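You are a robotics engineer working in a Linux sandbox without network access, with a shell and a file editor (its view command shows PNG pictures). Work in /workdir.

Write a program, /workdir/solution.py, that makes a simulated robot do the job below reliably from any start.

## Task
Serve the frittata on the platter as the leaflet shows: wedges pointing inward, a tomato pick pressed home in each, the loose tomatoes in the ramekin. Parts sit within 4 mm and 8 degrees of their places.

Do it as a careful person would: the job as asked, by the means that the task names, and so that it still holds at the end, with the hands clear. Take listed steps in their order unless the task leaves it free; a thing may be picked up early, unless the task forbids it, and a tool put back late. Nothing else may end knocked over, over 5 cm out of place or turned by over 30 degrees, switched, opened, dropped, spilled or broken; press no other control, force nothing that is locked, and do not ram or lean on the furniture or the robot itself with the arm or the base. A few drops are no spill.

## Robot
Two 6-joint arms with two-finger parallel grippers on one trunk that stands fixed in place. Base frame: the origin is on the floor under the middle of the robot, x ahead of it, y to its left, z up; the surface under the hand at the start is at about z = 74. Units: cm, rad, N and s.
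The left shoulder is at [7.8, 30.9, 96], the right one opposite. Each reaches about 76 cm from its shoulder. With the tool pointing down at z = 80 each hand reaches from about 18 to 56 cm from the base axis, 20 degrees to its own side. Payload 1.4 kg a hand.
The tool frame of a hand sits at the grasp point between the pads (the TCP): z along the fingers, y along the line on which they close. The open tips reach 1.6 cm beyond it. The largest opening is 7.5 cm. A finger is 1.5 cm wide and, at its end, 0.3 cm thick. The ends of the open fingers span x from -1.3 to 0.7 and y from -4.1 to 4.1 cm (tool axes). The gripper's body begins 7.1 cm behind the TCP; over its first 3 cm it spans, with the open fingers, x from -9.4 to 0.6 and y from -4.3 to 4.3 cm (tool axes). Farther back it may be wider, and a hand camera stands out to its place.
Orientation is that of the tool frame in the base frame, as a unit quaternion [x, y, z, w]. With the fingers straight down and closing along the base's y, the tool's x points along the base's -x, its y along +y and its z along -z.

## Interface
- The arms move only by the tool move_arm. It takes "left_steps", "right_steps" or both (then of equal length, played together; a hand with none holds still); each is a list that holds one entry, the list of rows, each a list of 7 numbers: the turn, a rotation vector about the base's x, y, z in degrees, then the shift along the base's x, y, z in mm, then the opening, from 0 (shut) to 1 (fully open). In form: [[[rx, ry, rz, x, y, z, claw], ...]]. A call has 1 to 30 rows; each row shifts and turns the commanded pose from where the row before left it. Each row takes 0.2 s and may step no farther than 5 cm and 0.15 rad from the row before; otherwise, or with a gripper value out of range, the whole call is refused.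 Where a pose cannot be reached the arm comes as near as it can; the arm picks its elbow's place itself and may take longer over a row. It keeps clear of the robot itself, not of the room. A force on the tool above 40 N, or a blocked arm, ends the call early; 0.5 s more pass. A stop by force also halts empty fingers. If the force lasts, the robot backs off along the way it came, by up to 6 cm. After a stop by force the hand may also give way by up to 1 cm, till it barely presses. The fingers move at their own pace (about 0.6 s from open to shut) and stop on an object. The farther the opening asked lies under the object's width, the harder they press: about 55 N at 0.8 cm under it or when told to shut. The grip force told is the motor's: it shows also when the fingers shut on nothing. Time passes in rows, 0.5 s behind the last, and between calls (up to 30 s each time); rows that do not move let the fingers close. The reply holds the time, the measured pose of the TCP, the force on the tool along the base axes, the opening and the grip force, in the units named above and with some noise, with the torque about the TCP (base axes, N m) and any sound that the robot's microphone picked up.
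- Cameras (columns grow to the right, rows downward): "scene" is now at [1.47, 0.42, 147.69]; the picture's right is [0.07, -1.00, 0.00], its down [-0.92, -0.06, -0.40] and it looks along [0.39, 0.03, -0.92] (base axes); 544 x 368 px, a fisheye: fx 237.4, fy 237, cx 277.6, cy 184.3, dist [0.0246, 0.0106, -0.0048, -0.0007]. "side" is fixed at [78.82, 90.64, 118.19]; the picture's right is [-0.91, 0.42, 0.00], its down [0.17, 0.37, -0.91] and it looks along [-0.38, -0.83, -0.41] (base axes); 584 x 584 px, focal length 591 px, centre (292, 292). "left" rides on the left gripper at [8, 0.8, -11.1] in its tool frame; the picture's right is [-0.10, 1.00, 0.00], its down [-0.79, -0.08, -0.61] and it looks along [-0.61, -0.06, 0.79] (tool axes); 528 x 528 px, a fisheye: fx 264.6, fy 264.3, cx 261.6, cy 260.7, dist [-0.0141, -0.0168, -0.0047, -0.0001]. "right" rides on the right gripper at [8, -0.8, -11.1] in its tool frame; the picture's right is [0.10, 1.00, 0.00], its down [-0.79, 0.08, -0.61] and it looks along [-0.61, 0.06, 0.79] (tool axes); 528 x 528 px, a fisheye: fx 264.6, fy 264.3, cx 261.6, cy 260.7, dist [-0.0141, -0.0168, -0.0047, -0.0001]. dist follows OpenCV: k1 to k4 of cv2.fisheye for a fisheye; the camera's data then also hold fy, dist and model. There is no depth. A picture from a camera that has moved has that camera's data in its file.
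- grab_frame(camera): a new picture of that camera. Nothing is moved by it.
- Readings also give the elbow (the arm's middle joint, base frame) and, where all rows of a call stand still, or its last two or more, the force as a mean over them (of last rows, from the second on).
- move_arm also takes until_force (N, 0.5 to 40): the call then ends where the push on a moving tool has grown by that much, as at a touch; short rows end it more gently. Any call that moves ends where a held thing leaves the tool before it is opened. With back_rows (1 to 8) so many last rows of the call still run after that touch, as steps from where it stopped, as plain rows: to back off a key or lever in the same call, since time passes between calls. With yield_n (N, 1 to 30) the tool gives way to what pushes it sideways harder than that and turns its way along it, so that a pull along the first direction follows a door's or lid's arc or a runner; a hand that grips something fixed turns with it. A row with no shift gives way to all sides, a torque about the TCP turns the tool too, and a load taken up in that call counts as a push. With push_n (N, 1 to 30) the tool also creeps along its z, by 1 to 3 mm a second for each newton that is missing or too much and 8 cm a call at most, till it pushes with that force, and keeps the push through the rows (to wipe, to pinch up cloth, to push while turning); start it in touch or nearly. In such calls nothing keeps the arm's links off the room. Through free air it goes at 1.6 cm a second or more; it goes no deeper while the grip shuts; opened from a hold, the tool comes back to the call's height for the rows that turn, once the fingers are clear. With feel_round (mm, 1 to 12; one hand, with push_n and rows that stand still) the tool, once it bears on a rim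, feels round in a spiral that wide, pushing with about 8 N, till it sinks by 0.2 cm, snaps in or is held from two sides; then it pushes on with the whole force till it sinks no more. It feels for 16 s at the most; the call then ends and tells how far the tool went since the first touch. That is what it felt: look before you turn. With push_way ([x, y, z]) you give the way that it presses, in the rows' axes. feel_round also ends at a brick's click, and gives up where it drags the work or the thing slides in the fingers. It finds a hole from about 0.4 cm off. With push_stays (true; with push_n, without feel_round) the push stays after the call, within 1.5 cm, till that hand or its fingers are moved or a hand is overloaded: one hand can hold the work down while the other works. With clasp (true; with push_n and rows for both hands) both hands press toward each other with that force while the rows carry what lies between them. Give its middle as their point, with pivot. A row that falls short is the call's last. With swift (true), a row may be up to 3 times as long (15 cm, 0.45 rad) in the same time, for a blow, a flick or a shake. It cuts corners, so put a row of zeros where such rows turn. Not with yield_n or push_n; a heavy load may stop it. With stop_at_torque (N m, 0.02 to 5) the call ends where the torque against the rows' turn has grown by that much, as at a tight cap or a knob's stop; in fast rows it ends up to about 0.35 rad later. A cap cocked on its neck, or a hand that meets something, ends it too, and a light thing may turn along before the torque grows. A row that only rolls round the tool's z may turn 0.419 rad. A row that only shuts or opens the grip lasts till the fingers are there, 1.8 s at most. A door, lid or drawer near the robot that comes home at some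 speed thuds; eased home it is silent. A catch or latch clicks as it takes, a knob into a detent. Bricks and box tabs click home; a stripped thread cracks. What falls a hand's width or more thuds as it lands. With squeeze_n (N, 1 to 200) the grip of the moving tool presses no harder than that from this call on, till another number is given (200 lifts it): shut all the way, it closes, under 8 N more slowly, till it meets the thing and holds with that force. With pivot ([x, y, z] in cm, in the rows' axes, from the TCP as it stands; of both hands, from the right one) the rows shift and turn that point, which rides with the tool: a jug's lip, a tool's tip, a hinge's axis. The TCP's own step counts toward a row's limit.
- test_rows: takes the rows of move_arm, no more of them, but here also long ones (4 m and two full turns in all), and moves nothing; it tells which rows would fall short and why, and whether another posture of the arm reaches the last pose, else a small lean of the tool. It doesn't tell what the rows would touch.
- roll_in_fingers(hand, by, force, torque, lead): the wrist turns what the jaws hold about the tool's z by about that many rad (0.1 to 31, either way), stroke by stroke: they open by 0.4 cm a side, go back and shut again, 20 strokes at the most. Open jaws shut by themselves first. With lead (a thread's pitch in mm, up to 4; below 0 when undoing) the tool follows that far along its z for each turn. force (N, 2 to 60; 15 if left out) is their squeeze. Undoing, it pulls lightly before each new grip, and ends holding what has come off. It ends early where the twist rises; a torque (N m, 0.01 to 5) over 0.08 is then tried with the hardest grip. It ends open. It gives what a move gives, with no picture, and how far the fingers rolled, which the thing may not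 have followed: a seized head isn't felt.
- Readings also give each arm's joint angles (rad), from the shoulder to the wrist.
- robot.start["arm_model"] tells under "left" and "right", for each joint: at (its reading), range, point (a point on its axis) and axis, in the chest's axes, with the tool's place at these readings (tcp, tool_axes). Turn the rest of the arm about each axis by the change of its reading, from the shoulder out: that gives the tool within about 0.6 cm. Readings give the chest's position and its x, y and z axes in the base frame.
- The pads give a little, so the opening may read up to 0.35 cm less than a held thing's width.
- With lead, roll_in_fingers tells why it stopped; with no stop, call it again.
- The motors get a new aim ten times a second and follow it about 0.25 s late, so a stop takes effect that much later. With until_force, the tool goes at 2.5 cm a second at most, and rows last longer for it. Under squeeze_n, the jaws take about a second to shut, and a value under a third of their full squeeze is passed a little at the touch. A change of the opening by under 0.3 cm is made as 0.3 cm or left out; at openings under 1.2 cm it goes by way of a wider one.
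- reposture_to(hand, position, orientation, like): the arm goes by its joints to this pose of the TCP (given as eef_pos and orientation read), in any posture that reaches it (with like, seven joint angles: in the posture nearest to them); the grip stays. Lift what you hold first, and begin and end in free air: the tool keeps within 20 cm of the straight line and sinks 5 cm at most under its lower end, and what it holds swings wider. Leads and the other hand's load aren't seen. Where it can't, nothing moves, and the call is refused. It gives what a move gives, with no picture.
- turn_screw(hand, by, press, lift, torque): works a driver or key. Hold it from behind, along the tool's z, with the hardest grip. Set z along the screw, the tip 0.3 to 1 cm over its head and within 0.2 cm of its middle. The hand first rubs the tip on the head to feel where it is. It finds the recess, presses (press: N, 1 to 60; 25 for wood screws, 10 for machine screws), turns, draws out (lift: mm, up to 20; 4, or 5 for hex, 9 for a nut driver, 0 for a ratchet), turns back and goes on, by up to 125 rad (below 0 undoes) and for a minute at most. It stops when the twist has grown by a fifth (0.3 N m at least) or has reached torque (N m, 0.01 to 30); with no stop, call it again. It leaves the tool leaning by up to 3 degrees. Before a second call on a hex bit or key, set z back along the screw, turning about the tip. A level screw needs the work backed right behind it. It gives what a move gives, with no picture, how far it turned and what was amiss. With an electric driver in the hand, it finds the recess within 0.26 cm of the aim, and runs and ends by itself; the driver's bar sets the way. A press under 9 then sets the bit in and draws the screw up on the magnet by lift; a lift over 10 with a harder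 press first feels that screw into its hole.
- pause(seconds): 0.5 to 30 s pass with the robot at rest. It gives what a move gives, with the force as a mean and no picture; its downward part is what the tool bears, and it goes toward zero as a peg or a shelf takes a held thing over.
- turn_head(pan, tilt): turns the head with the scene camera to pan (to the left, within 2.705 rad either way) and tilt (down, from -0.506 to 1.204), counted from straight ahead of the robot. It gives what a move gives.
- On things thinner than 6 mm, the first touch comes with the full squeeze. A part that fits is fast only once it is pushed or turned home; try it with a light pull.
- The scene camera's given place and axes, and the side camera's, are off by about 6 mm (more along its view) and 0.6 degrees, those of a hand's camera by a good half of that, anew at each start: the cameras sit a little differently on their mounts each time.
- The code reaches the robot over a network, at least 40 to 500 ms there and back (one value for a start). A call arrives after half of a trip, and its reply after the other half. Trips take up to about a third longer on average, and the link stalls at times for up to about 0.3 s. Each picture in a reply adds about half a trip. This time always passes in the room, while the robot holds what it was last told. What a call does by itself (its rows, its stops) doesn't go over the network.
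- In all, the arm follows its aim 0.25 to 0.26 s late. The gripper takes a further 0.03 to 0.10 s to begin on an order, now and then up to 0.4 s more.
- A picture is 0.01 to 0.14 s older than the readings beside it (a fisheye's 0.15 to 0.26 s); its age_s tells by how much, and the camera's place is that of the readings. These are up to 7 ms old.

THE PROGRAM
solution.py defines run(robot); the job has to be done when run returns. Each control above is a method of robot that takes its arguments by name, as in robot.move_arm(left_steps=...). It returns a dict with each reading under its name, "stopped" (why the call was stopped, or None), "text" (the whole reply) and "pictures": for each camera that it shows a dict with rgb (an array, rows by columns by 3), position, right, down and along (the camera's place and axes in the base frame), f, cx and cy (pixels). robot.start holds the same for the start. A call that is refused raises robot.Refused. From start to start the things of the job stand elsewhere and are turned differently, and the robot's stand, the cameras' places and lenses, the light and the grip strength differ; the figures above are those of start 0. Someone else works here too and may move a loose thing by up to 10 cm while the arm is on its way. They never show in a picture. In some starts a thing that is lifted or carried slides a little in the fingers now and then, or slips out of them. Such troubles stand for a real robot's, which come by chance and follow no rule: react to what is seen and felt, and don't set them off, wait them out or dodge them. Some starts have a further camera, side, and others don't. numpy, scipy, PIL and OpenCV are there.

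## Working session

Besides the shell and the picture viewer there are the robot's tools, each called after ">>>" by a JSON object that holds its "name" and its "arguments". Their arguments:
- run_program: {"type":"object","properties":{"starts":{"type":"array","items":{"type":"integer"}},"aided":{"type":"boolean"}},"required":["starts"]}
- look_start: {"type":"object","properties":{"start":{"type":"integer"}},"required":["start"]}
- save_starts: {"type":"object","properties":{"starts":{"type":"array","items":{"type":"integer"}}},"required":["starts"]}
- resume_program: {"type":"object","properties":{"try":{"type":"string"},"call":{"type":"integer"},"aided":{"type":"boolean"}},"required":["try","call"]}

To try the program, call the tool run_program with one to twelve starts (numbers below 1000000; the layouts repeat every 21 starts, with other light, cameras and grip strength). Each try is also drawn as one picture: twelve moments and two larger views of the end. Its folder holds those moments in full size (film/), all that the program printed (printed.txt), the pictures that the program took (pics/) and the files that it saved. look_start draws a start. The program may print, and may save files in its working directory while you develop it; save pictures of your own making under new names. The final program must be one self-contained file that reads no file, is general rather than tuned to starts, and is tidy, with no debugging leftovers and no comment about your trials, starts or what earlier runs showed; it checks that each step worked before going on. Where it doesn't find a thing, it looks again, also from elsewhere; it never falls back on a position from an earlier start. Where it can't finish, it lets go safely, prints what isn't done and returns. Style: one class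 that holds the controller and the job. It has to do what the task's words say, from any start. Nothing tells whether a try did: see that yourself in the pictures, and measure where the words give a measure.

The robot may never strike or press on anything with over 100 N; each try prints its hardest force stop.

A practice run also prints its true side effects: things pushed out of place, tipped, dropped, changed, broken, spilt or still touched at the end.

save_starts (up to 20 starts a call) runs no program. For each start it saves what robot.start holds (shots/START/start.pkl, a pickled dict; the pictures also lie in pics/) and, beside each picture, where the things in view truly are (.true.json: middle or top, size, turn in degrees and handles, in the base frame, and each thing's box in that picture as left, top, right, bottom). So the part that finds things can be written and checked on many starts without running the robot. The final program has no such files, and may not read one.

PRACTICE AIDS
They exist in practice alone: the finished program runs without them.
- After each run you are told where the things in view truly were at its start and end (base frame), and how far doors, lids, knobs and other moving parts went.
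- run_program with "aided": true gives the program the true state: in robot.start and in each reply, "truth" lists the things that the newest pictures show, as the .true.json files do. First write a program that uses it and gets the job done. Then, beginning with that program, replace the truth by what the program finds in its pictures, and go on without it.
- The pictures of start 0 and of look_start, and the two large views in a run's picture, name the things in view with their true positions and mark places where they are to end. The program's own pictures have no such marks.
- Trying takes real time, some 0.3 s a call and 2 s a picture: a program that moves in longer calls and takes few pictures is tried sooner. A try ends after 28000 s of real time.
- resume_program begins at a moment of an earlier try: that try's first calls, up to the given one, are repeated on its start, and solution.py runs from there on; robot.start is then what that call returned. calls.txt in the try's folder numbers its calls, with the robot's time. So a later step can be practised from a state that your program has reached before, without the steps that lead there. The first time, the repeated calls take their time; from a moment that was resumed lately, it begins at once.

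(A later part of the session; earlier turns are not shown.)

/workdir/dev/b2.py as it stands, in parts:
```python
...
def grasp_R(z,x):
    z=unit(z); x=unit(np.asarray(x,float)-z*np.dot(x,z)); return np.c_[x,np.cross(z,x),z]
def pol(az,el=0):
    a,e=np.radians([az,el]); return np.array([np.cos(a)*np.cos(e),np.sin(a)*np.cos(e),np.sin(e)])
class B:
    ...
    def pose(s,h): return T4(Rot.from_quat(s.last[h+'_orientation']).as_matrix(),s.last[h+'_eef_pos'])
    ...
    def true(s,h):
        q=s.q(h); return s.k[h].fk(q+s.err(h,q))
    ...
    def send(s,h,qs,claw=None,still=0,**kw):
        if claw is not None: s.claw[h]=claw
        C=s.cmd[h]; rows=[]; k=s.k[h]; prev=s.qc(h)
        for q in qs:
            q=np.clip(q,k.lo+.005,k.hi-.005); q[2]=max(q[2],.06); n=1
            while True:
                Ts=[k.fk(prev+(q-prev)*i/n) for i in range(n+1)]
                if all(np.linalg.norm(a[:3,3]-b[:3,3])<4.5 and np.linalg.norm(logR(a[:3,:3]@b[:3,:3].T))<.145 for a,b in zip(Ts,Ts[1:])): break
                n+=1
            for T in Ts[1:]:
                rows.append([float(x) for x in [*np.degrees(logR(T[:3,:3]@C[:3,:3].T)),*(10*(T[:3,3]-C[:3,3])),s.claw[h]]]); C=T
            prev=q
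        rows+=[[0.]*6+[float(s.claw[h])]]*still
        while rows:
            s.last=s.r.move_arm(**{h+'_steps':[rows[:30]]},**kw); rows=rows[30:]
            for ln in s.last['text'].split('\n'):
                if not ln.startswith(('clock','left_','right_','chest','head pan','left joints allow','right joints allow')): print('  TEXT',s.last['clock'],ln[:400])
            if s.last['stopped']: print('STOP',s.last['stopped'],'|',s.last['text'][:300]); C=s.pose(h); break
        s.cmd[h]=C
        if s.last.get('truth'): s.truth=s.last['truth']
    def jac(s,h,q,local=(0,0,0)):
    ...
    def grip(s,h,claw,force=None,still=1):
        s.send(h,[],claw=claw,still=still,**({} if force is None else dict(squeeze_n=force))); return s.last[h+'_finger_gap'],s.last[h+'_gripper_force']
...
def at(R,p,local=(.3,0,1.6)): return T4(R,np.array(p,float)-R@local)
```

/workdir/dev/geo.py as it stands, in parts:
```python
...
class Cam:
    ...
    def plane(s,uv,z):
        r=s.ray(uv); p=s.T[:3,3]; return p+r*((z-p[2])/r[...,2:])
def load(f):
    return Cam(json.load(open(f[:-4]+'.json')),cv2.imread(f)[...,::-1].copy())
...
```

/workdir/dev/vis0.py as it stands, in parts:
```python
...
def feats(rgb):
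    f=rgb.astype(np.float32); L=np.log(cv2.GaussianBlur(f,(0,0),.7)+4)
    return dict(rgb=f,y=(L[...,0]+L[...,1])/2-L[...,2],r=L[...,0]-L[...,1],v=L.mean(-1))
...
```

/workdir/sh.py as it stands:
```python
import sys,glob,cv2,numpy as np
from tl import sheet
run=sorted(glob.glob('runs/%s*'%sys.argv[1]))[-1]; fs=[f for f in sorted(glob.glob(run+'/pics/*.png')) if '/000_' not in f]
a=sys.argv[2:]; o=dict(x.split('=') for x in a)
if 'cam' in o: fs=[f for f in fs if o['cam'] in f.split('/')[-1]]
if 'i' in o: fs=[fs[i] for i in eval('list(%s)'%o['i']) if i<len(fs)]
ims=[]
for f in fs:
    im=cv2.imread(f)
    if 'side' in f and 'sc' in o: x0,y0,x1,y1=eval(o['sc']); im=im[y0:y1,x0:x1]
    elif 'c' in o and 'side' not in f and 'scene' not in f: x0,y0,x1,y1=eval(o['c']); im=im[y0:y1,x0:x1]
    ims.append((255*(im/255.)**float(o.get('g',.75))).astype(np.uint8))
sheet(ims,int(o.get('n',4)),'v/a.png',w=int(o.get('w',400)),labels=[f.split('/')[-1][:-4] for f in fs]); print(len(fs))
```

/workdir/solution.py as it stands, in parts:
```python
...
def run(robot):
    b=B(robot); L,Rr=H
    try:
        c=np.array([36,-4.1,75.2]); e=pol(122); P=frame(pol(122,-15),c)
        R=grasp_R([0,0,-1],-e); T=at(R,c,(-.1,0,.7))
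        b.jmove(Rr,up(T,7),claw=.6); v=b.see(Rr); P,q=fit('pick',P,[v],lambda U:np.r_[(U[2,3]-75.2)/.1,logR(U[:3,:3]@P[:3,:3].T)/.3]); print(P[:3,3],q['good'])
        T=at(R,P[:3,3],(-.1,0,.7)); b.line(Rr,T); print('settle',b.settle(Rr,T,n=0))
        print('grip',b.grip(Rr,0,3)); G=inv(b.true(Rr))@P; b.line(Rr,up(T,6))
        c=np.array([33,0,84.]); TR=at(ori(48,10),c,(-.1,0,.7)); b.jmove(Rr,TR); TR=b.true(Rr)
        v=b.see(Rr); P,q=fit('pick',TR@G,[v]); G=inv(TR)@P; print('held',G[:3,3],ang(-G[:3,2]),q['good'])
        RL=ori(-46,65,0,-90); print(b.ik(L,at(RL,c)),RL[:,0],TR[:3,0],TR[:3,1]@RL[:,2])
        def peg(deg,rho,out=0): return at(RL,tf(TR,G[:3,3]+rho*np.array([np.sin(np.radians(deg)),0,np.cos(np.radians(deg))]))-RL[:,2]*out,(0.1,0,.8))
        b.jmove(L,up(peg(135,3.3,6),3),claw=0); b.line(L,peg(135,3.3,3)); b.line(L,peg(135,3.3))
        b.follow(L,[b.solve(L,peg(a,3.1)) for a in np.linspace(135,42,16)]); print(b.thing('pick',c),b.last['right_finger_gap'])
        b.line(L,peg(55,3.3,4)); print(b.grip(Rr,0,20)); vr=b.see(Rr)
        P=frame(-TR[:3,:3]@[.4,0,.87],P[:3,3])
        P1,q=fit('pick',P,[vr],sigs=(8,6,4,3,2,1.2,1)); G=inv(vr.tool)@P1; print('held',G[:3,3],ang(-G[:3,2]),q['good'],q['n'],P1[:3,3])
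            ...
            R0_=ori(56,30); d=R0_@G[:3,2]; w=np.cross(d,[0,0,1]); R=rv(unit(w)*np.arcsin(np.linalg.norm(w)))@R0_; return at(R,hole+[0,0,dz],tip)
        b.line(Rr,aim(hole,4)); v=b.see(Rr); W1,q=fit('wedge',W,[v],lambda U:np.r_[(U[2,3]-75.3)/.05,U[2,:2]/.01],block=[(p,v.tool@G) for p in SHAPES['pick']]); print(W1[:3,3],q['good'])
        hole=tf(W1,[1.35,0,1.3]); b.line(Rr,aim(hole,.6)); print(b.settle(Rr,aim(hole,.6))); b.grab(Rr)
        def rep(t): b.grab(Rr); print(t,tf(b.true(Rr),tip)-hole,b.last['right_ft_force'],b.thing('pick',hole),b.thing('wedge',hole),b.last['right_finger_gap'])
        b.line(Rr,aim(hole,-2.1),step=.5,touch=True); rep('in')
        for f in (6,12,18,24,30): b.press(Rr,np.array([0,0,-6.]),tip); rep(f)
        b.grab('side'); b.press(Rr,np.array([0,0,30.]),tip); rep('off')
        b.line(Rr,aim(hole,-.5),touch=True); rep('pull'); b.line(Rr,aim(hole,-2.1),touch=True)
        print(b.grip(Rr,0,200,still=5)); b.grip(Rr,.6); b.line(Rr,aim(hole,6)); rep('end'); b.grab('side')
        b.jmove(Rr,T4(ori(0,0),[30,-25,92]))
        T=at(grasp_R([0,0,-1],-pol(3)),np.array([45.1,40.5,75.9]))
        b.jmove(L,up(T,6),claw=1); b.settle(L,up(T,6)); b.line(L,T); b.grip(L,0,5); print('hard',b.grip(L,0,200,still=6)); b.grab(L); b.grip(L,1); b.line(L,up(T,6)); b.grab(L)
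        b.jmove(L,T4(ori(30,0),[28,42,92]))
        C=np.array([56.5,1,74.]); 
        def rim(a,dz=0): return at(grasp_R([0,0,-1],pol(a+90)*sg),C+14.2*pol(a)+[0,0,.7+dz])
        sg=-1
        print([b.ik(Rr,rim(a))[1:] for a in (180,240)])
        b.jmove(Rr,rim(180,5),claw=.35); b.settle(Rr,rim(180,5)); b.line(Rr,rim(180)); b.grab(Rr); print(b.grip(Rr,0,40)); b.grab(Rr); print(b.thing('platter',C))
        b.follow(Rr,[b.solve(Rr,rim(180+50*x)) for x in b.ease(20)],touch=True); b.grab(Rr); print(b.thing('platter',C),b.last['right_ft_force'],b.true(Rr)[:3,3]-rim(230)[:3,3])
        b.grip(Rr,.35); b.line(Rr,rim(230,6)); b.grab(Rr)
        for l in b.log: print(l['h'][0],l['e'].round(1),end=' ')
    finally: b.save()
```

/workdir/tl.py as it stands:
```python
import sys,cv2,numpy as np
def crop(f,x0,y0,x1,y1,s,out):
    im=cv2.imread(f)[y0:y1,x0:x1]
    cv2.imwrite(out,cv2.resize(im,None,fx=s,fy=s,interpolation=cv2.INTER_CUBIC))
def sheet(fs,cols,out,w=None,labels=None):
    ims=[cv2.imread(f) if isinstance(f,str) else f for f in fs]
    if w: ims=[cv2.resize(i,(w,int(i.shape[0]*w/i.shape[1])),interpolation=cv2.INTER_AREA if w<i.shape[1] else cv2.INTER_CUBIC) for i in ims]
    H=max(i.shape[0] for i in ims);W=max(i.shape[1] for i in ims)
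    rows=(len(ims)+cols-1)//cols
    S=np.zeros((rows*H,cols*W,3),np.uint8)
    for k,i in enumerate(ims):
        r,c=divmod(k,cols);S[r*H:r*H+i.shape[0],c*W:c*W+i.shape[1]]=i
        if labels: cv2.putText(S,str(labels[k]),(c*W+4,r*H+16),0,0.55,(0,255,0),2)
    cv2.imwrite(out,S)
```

View /workdir/v/a.png

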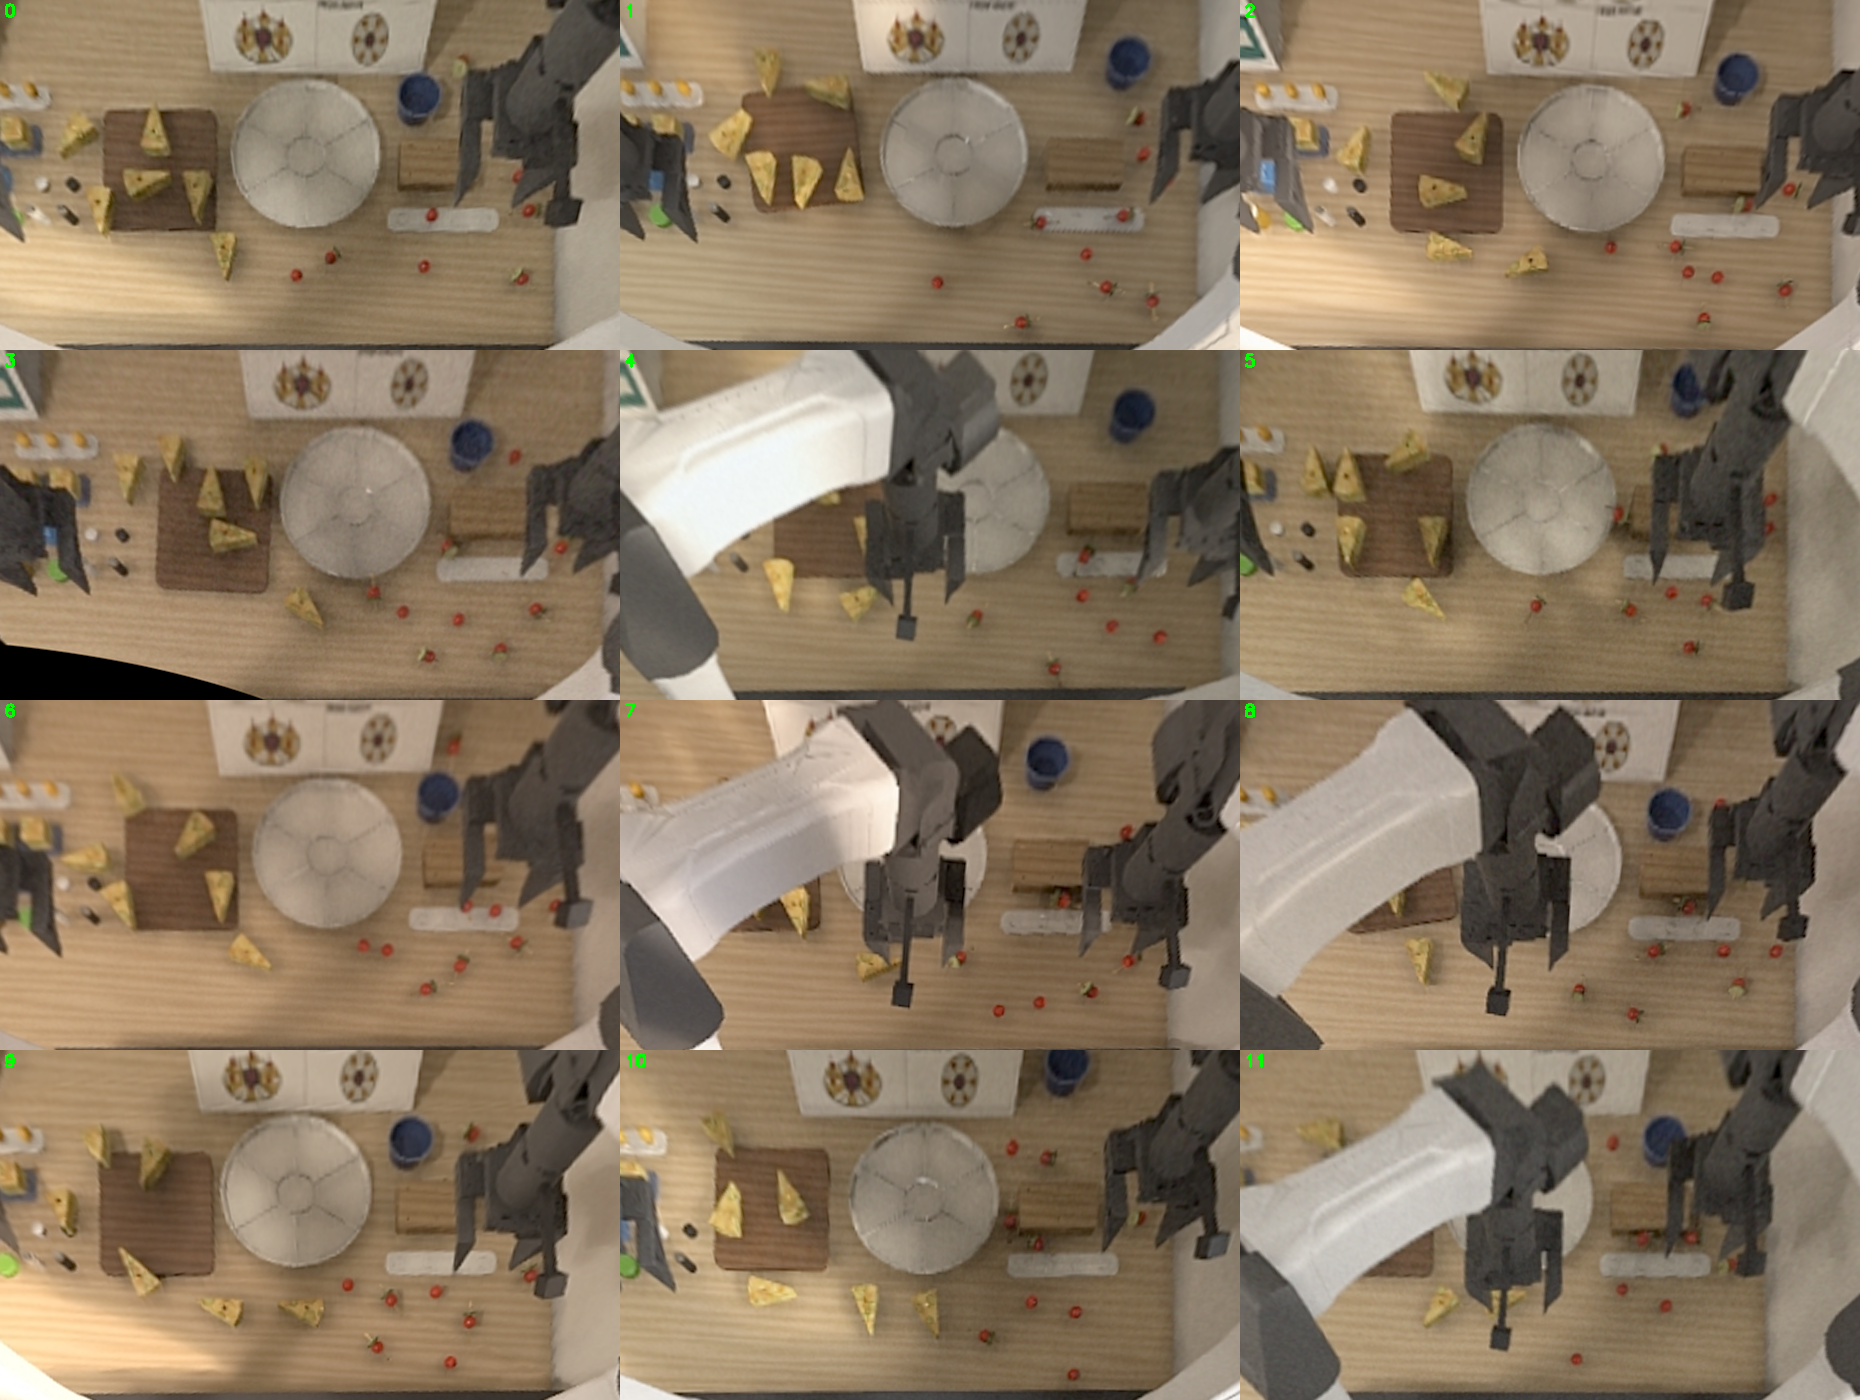

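View /workdir/v/b.png

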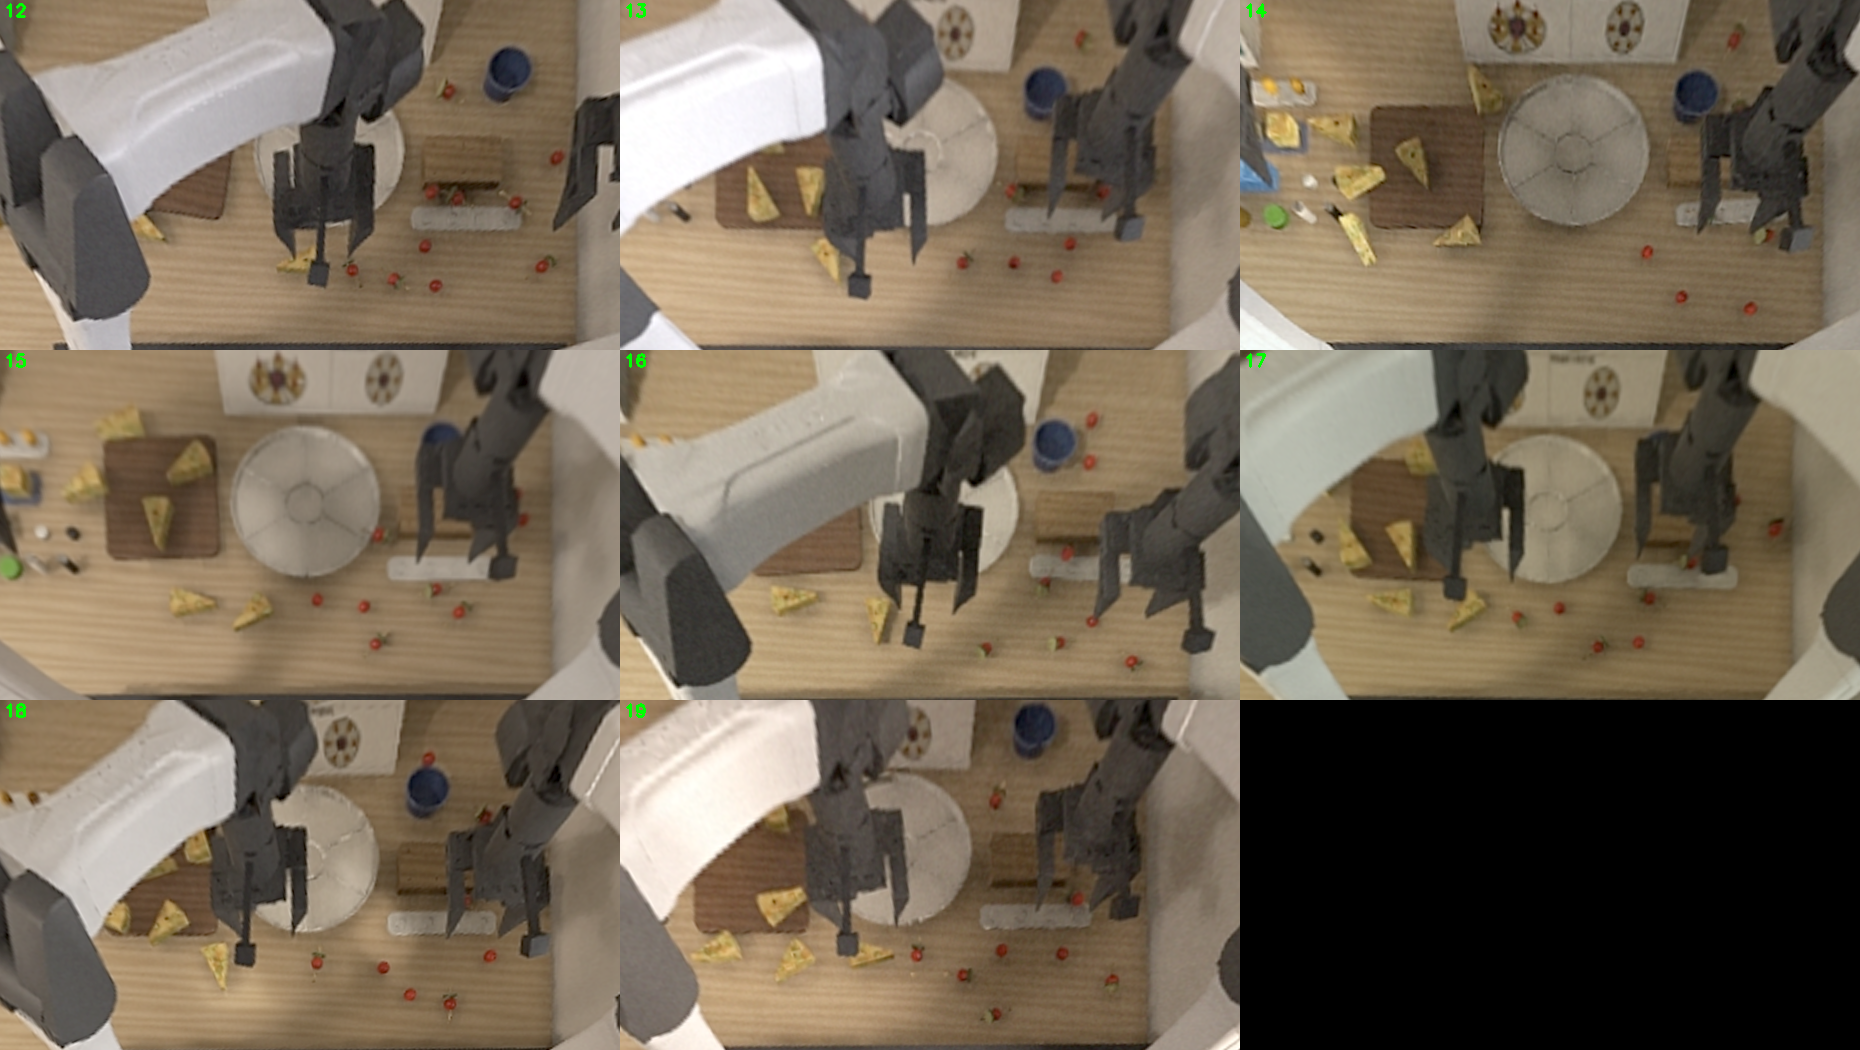

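```bash
cd /workdir; python - <<'EOF'
s=open('dev/b2.py').read()
s=s.replace("C=s.pose(h); break\n","C=s.pose(h); break\n            if 'out of reach' in s.last['text']: raise RuntimeError('short')\n").replace("'right joints allow')","'right joints allow','stops so far')")
open('dev/b2.py','w').write(s)
s=open('solution.py').read()
s=s.replace("c=np.array([33,0,84.]); TR=at(ori(48,10)","c=np.array([41,-6,84.]); TR=at(ori(44,10)")
s=s.replace("print(b.grip(Rr,0,200,still=5)); ","")
s=s.replace("sg=-1\n","sg=1\n").replace("grasp_R([0,0,-1],pol(a+90)*sg)","grasp_R([0,0,-1],pol(a-90))").replace("rim(180","rim(190").replace("180+50*x","190+60*x").replace("rim(230","rim(250").replace("(180,240)","(190,250)")
s=s.replace("grasp_R([0,0,-1],pol(a-90))","grasp_R([0,0,-1]+.3*pol(a+90),pol(a-90))")
open('solution.py','w').write(s)
EOF
```

```text
(no output)
```

>>> {"name": "run_program", "arguments": {"starts": [0], "aided": true}}

```text
start 0: the program ran to its end; ended at 150 s after 69 calls; force stops 0; side effects: fp wedge3 broken; picture: runs/011_start0/film.png
truly, at the start (base frame, cm): serving platter middle [56.5, 1.0, 74.8], turned -90.0 degrees; salad ramekin middle [66.4, -20.9, 75.7], turned -93.0 degrees; salad tomato middle [32.6, 2.7, 75.2], turned 36.0 degrees; salad tomato middle [58.1, -42.7, 75.2], turned -22.0 degrees; salad tomato middle [44.0, -23.8, 75.8], turned 71.0 degrees; salad tomato middle [34.3, -22.5, 75.2], turned -154.0 degrees; frittata wedge middle [59.6, 46.8, 75.3], turned -39.0 degrees; frittata wedge middle [36.0, 16.8, 75.3], turned 3.0 degrees; frittata wedge middle [47.2, 22.0, 76.5], turned 0.0 degrees; frittata wedge middle [44.1, 40.5, 76.5], turned 3.0 degrees; frittata wedge middle [60.4, 30.0, 76.5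], turned 180.0 degrees; frittata wedge middle [50.1, 31.3, 76.5], turned 103.0 degrees; tomato pick middle [36.0, -4.1, 75.2], turned 122.0 degrees; tomato pick middle [74.5, -30.0, 75.2], turned -27.0 degrees; tomato pick middle [31.9, -41.7, 75.2], turned -117.0 degrees; tomato pick middle [45.3, -43.2, 75.2], turned 87.0 degrees
truly, at the end (base frame, cm): serving platter middle [58.5, 0.0, 74.8], turned -71.0 degrees; salad ramekin middle [66.4, -20.9, 75.7], turned -93.0 degrees; salad tomato middle [32.6, 2.7, 75.2], turned 36.0 degrees; salad tomato middle [58.1, -42.7, 75.2], turned -22.0 degrees; salad tomato middle [44.0, -23.8, 75.8], turned 71.0 degrees; salad tomato middle [34.3, -22.5, 75.2], turned -154.0 degrees; frittata wedge middle [59.6, 46.8, 75.3], turned -39.0 degrees; frittata wedge middle [36.0, 16.3, 75.3], turned 4.0 degrees; frittata wedge middle [47.2, 22.0, 76.5], turned 0.0 degrees; frittata wedge middle [43.9, 40.5, 76.5], turned 4.0 degrees; frittata wedge middle [60.4, 30.0, 76.5], turned -180.0 degrees; frittata wedge middle [50.1, 31.3, 76.5], turned 103.0 degrees; tomato pick middle [37.4, 16.4, 78.3], turned -115.0 degrees; tomato pick middle [74.5, -30.0, 75.2], turned -27.0 degrees; tomato pick middle [31.9, -41.7, 75.2], turned -117.0 degrees; tomato pick middle [45.3, -43.2, 75.2], turned 87.0 degrees
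2.18
end [-0.38 -0.57  5.02] [-0.1, -0.4, -4.2] (array([37.4, 16.4, 78.3]), -115.0, 0) (array([36. , 16.3, 75.3]), 4.0, 0) 4.48
resync right [  6.49  -3.95 -25.66   7.6   -0.3  -14.66]
resync left [  6.2   -6.78 -23.16   5.62 -19.51   5.74]
hard (3.7, 45.2)
[(np.float64(5.609288393164739), np.float64(-0.032541189849577545)), (np.float64(6.606564390271956), np.float64(0.8443852510891283))]
UNREACH right [42.49 -1.3  81.32] 4.8190092109274545 -0.032541189849577545
UNREACH right [42.51 -1.33 81.41] 4.788207353223463 -0.0128624897619809
UNREACH right [42.49 -1.3  81.32] 4.8190092109274545 -0.032541189849577545
UNREACH right [42.43 -1.33 81.28] 4.8271880949889905 -0.014054803565846541
UNREACH right [42.49 -1.3  81.32] 4.8190092109274545 -0.032541189849577545
UNREACH right [42.47 -1.33 78.13] 5.352561427909556 -0.006842749596090325
UNREACH right [42.48 -1.31 76.85] 5.540703690826078 -0.02494610303852296
UNREACH right [42.49 -1.3  76.32] 5.609288393164739 -0.032541189849577545
resync right [ -4.08  -6.18  16.84 -23.56   5.73   4.44]
(0.78, 37.7)
(array([56.5,  1. , 74.8]), -90.0, 0)
UNREACH right [42.5  -1.38 76.32] 5.670886256642753 -0.024390161411871336
UNREACH right [42.55 -1.64 76.32] 5.844335562852663 -0.0009807189268129513
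  TEXT 144.7 stopped in row 17 (right hand): the held thing left the tool; the commanded pose is now the measured one
STOP stopped in row 17 (right hand): the held thing left the tool; the commanded pose is now the measured one | clock: 144.7
left_eef_pos: [27.87, 42.21, 91.87]
left_orientation: [-0.247, 0.969, -0.002, -0.016]
left_ft_force: [0.0, 1.5, -1.4]
left_wrist_torque: [-0.03, 0.0, -0.04]
left_finger_gap: 7.5
left_gripper_force: 0.0
left_joint angles: [-0.506, 0.147, 0.0, 1.922, 1.108, 1.574, -0.007]
left_elbow: [11.
(array([58.5,  0. , 74.8]), -71.0, 0) [0.2, 0.2, 0.1] [-3.03  3.12  0.3 ]
resync right [ -3.97 -12.15  51.25 -19.63   5.84   9.75]
r [ 0.1 -0.1  0.1] r [-0.   0.2  0. ] r [ 0.  -0.   0.1] r [ 0.   0.1 -0. ] l [ 0.2  0.  -0. ] l [-0.2  0.1  0. ] l [ 0.3 -0.1  0.3] l [-0.1  0.  -0.1] l [-0.2 -0.1 -0.3] l [-0.   0.2  0.1] l [ 0.  -0.1  0.2] r [-0.3  0.1 -0.1] r [-0.1 -0.2 -0.3] r [-0.1 -0.  -0.1] r [-0.2 -0.  -0.1] r [0.  0.2 0.3] r [-0.4 -0.7 -0.9] r [ 0.2 -0.1  0. ] r [-0.3 -0.4 -0.8] r [-0.6 -0.3 -0.6] l [ 0.2 -0.  -0.8] l [-0.7 -0.1 -0.7] l [0.4 0.2 0.2] l [0.2 0.  0.1] l [ 0.1  0.  -0.1] l [ 0.1  0.  -0.2] r [ 0.1 -0.1  0.3] r [-0.2 -0.1 -0.2] r [-0.1  0.1  0.3] r [-0.5 -0.1  0.2] r [-0.7  1.9  0.3] r [0.8 0.4 0.7]
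```

```bash
cd /workdir; head -26 runs/011_start0/printed.txt | cut -c1-300
```

```text
[36.01 -3.86 75.16] 0.7586206896551724
settle [0.26]
grip (2.35, 2.1)
held [0.24 0.02 0.6 ] [96.6 -2.9] 0.46808510638297873
(array([-0.94,  0.6 ,  2.12, -0.7 ,  0.12, -1.51]), np.float64(26.29751272479692), np.float64(0.5454869795247563)) [ 0.72  0.69 -0.  ] [-0.7  -0.69 -0.17] -0.9033221609365149
(array([40.7, -6.3, 84.2]), -129.0, 19) 2.35
(2.18, 16.5)
held [0.14 0.06 0.82] [32.8  5.7] 0.7045454545454546 44 [41.19 -6.02 83.94]
(array([40.7, -6.3, 84.2]), -129.0, 17)
[36.16 16.98 75.26] 0.8666666666666667
[0.35, 0.34, 0.24]
in [ 0.1   0.34 -1.61] [-0.7, -0.7, 5.3] (array([37.2, 17. , 78.7]), -116.0, 9) (array([36.3, 17. , 75.3]), 4.0, 0) 2.18
6 [ 0.12  0.39 -1.87] [1.0, 3.2, 11.2] (array([37.3, 17.1, 78.5]), -116.0, 8) (array([36.3, 17. , 75.3]), 4.0, 0) 2.18
12 [ 0.1   0.35 -2.14] [0.4, 1.2, 14.9] (array([37.4, 17.1, 78.4]), -116.0, 6) (array([36.3, 17. , 75.3]), 4.0, 0) 2.18
  TEXT 73.9 heard: snap
  TEXT 73.9 stopped in row 6 (right hand): the arm was blocked; the commanded pose is now the measured one
STOP stopped in row 6 (right hand): the arm was blocked; the commanded pose is now the measured one | clock: 73.9
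left_eef_pos: [28.11, 42.1, 92.54]
left_orientation: [-0.245, 0.969, -0.001, -0.01]
left_ft_force: [-1.1, 0.9, 0.1]
left_mean force: [0.92, 0.02, -2.83]
left_wrist_torque: [0.02, 0.0, 0.0]
left_finger_gap: 0.0
left_gripper_force: 34.8
left_joint angles: [-0.499, 0.133, 0.0, 1.906, 1.122,
18 [ 0.42  0.57 -2.05] [0.1, -0.6, 3.2] (array([37.6, 17.1, 78.3]), -116.0, 1) (array([36.3, 17. , 75.3]), 3.0, 0) 2.18
```

```bash
cd /workdir; sed -n 27,60p runs/011_start0/printed.txt | grep -v '^left_' | cut -c1-260 | head -16; python sh.py 011 "i=range(4,21)" c=132,110,392,330 sc=200,150,460,370 n=6 w=320
```

```text
24 [ 0.42  0.5  -2.16] [-2.9, -3.5, 6.7] (array([37.6, 17.1, 78.3]), -116.0, 1) (array([36.3, 17. , 75.3]), 3.0, 0) 2.18
30 [ 0.21  0.4  -2.32] [-1.3, -2.8, 12.3] (array([37.6, 17.1, 78.3]), -116.0, 1) (array([36.3, 17. , 75.3]), 3.0, 0) 2.18
off [3.85 5.46 6.16] [0.0, -0.1, -3.0] (array([40.3, 21.2, 86.1]), -116.0, 13) (array([39.4, 21.7, 83. ]), 2.0, 13) 2.18
pull [-0.27 -1.   -1.49] [-5.9, -10.8, 1.6] (array([37. , 15.8, 78.9]), -117.0, 5) (array([35.5, 15.5, 76. ]), 3.0, 5) 2.18
end [-0.38 -0.57  5.02] [-0.1, -0.4, -4.2] (array([37.4, 16.4, 78.3]), -115.0, 0) (array([36. , 16.3, 75.3]), 4.0, 0) 4.48
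resync right [  6.49  -3.95 -25.66   7.6   -0.3  -14.66]
resync left [  6.2   -6.78 -23.16   5.62 -19.51   5.74]
hard (3.7, 45.2)
[(np.float64(5.609288393164739), np.float64(-0.032541189849577545)), (np.float64(6.606564390271956), np.float64(0.8443852510891283))]
UNREACH right [42.49 -1.3  81.32] 4.8190092109274545 -0.032541189849577545
UNREACH right [42.51 -1.33 81.41] 4.788207353223463 -0.0128624897619809
UNREACH right [42.49 -1.3  81.32] 4.8190092109274545 -0.032541189849577545
UNREACH right [42.43 -1.33 81.28] 4.8271880949889905 -0.014054803565846541
UNREACH right [42.49 -1.3  81.32] 4.8190092109274545 -0.032541189849577545
UNREACH right [42.47 -1.33 78.13] 5.352561427909556 -0.006842749596090325
UNREACH right [42.48 -1.31 76.85] 5.540703690826078 -0.02494610303852296
17
```

View /workdir/v/a.png

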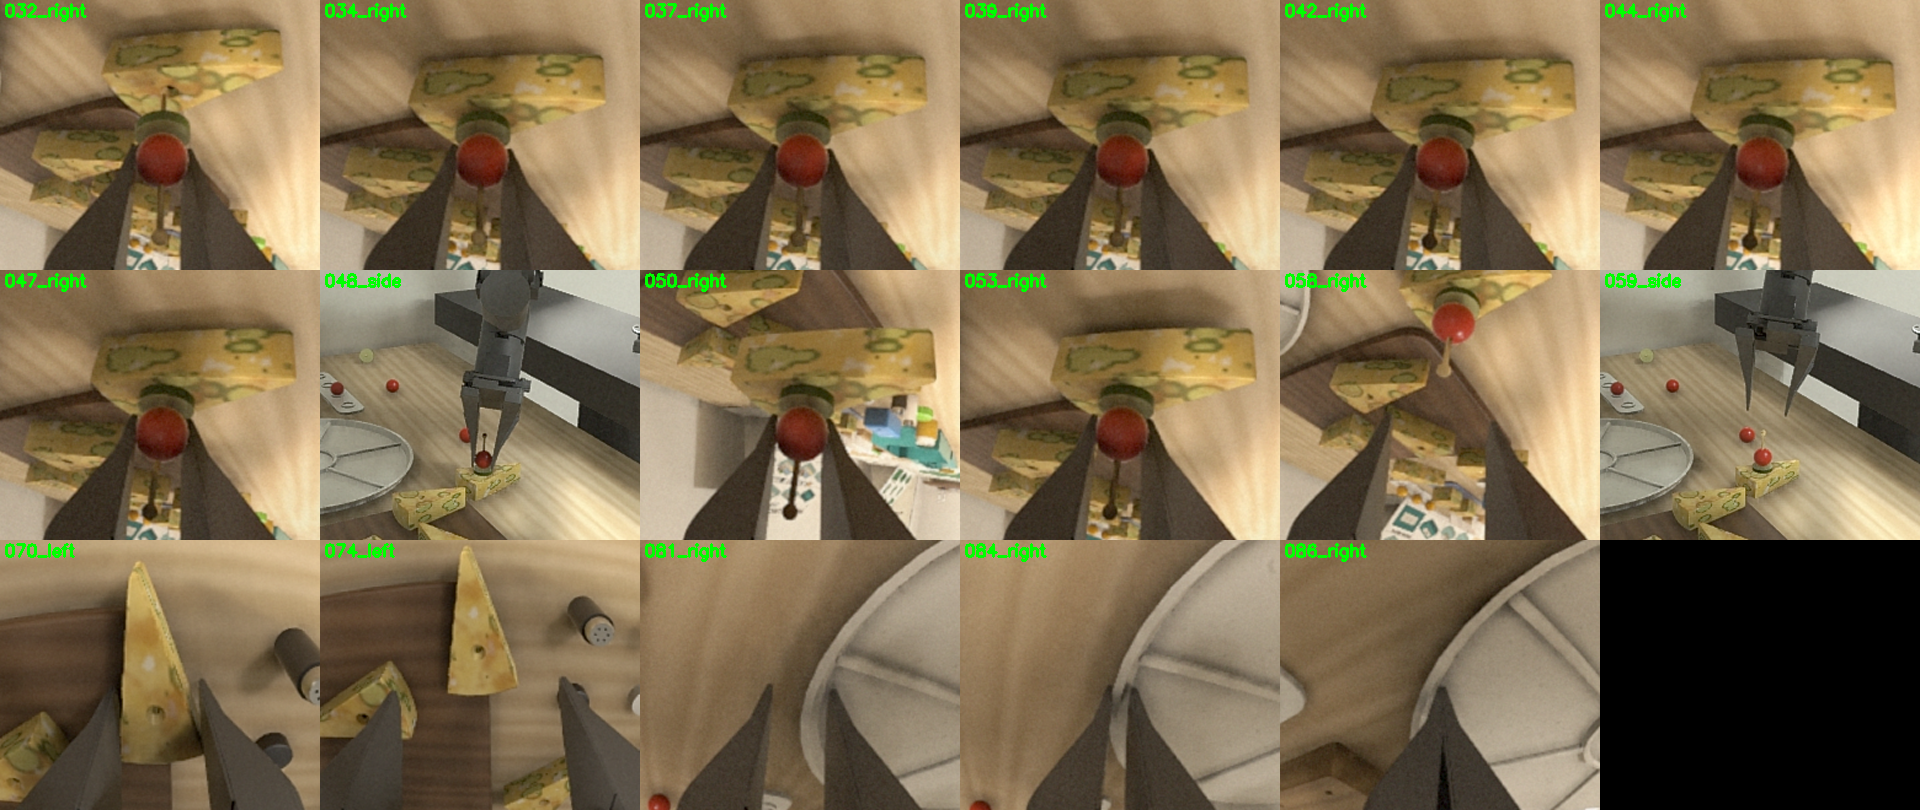

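```bash
cd /workdir/dev; cat > t9.py <<'EOF'
from vis0 import *
import glob
for s in range(20):
    T={}
    for f in glob.glob('../shots/%d/pics/*.true.json'%s):
        for t in json.load(open(f))['things']: T[(t['name'],tuple(t['centre']))]=t
    d=pickle.load(open('../shots/%d/start.pkl'%s,'rb')); o=[]; y0=[c[1] for n,c in T if 'platter' in n][0]
    known=np.array([c for n,c in T if 'tomato' in n])
    for (n,c),t in T.items():
        if 'platter' in n: continue
        b=np.array([6,30 if 'wedge' in n else -30]); v=np.array(c[:2])-b; r=np.linalg.norm(v)
        if 'wedge' in n:
            rel=(t['yaw']-np.degrees(np.arctan2(v[1],v[0]))+90)%180-90
            if r>53+15*abs(np.cos(np.radians(rel)))-3: o.append('W%.0f/%.0f'%(r,rel))
        elif r>64: o.append('%s%.1f%s'%(n.split()[-1][0].upper(),r,c[:2]))
        elif c[1]-y0<-44: o.append('%swall%.1f'%(n.split()[-1][0],c[1]-y0+50))
    for cn in('side','scene'):
        cam=Cam(d['pictures'][cn]); F=feats(cam.rgb); m=((F['r']>.6)&(F['rgb'][...,0]>35)).astype(np.uint8); n,lab,st,ce=cv2.connectedComponentsWithStats(m)
        P=cam.plane(ce[1:][st[1:,4]>3]+.5,75.2); P=P[(P[:,1]<y0+10)&(P[:,0]>15)&(P[:,0]<83)&(P[:,1]>y0-55)]
        D=np.linalg.norm(P[:,None]-known,axis=2); ok=D.min(1)<3.5; sh=np.median((known[D.argmin(1)]-P)[ok],0) if ok.any() else 0
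        for p in P[~ok]+sh:
            r=np.hypot(p[0]-6,p[1]+30)
            if r>64 and p[1]<y0-22: o.append('%s?%.0f(%.0f,%.0f)'%(cn[:2],r,p[0],p[1]))
    print(s,'y0 %.0f'%y0,' '.join(o))
EOF
python t9.py
```

```text
0 y0 1 P68.5(74.5, -30.0) pwall5.8
1 y0 -4 R68.1(73.6, -38.0) W66/0 W63/-85
2 y0 -9 R66.5(72.1, -37.5) W65/73
3 y0 -9 
4 y0 -9 R66.4(71.7, -39.6) twall4.6 W64/72
5 y0 1 R71.3(77.3, -28.3) twall4.3 twall4.8
6 y0 -4 twall4.4 sc?72(78,-29)
7 y0 2 R67.9(73.6, -24.0) W57/79 W63/-81 W52/-84
8 y0 1 twall4.8 twall3.5
9 y0 2 twall5.7 pwall3.8
10 y0 1 R74.9(80.8, -26.6)
11 y0 6 W65/76
12 y0 -4 R65.5(70.9, -38.5) twall4.9 W67/50
13 y0 1 W60/72 P72.8(78.8, -30.1) pwall5.7
14 y0 -4 W57/69 W64/45 si?73(78,-37) sc?73(79,-36)
15 y0 1 W55/-78 W65/-73
16 y0 -4 T67.9(73.8, -33.8) W62/-69 W57/79
17 y0 1 T67.8(73.6, -35.2) W59/78
18 y0 1 T70.7(76.4, -23.9) pwall5.6
19 y0 6 R73.0(78.4, -20.6)
```

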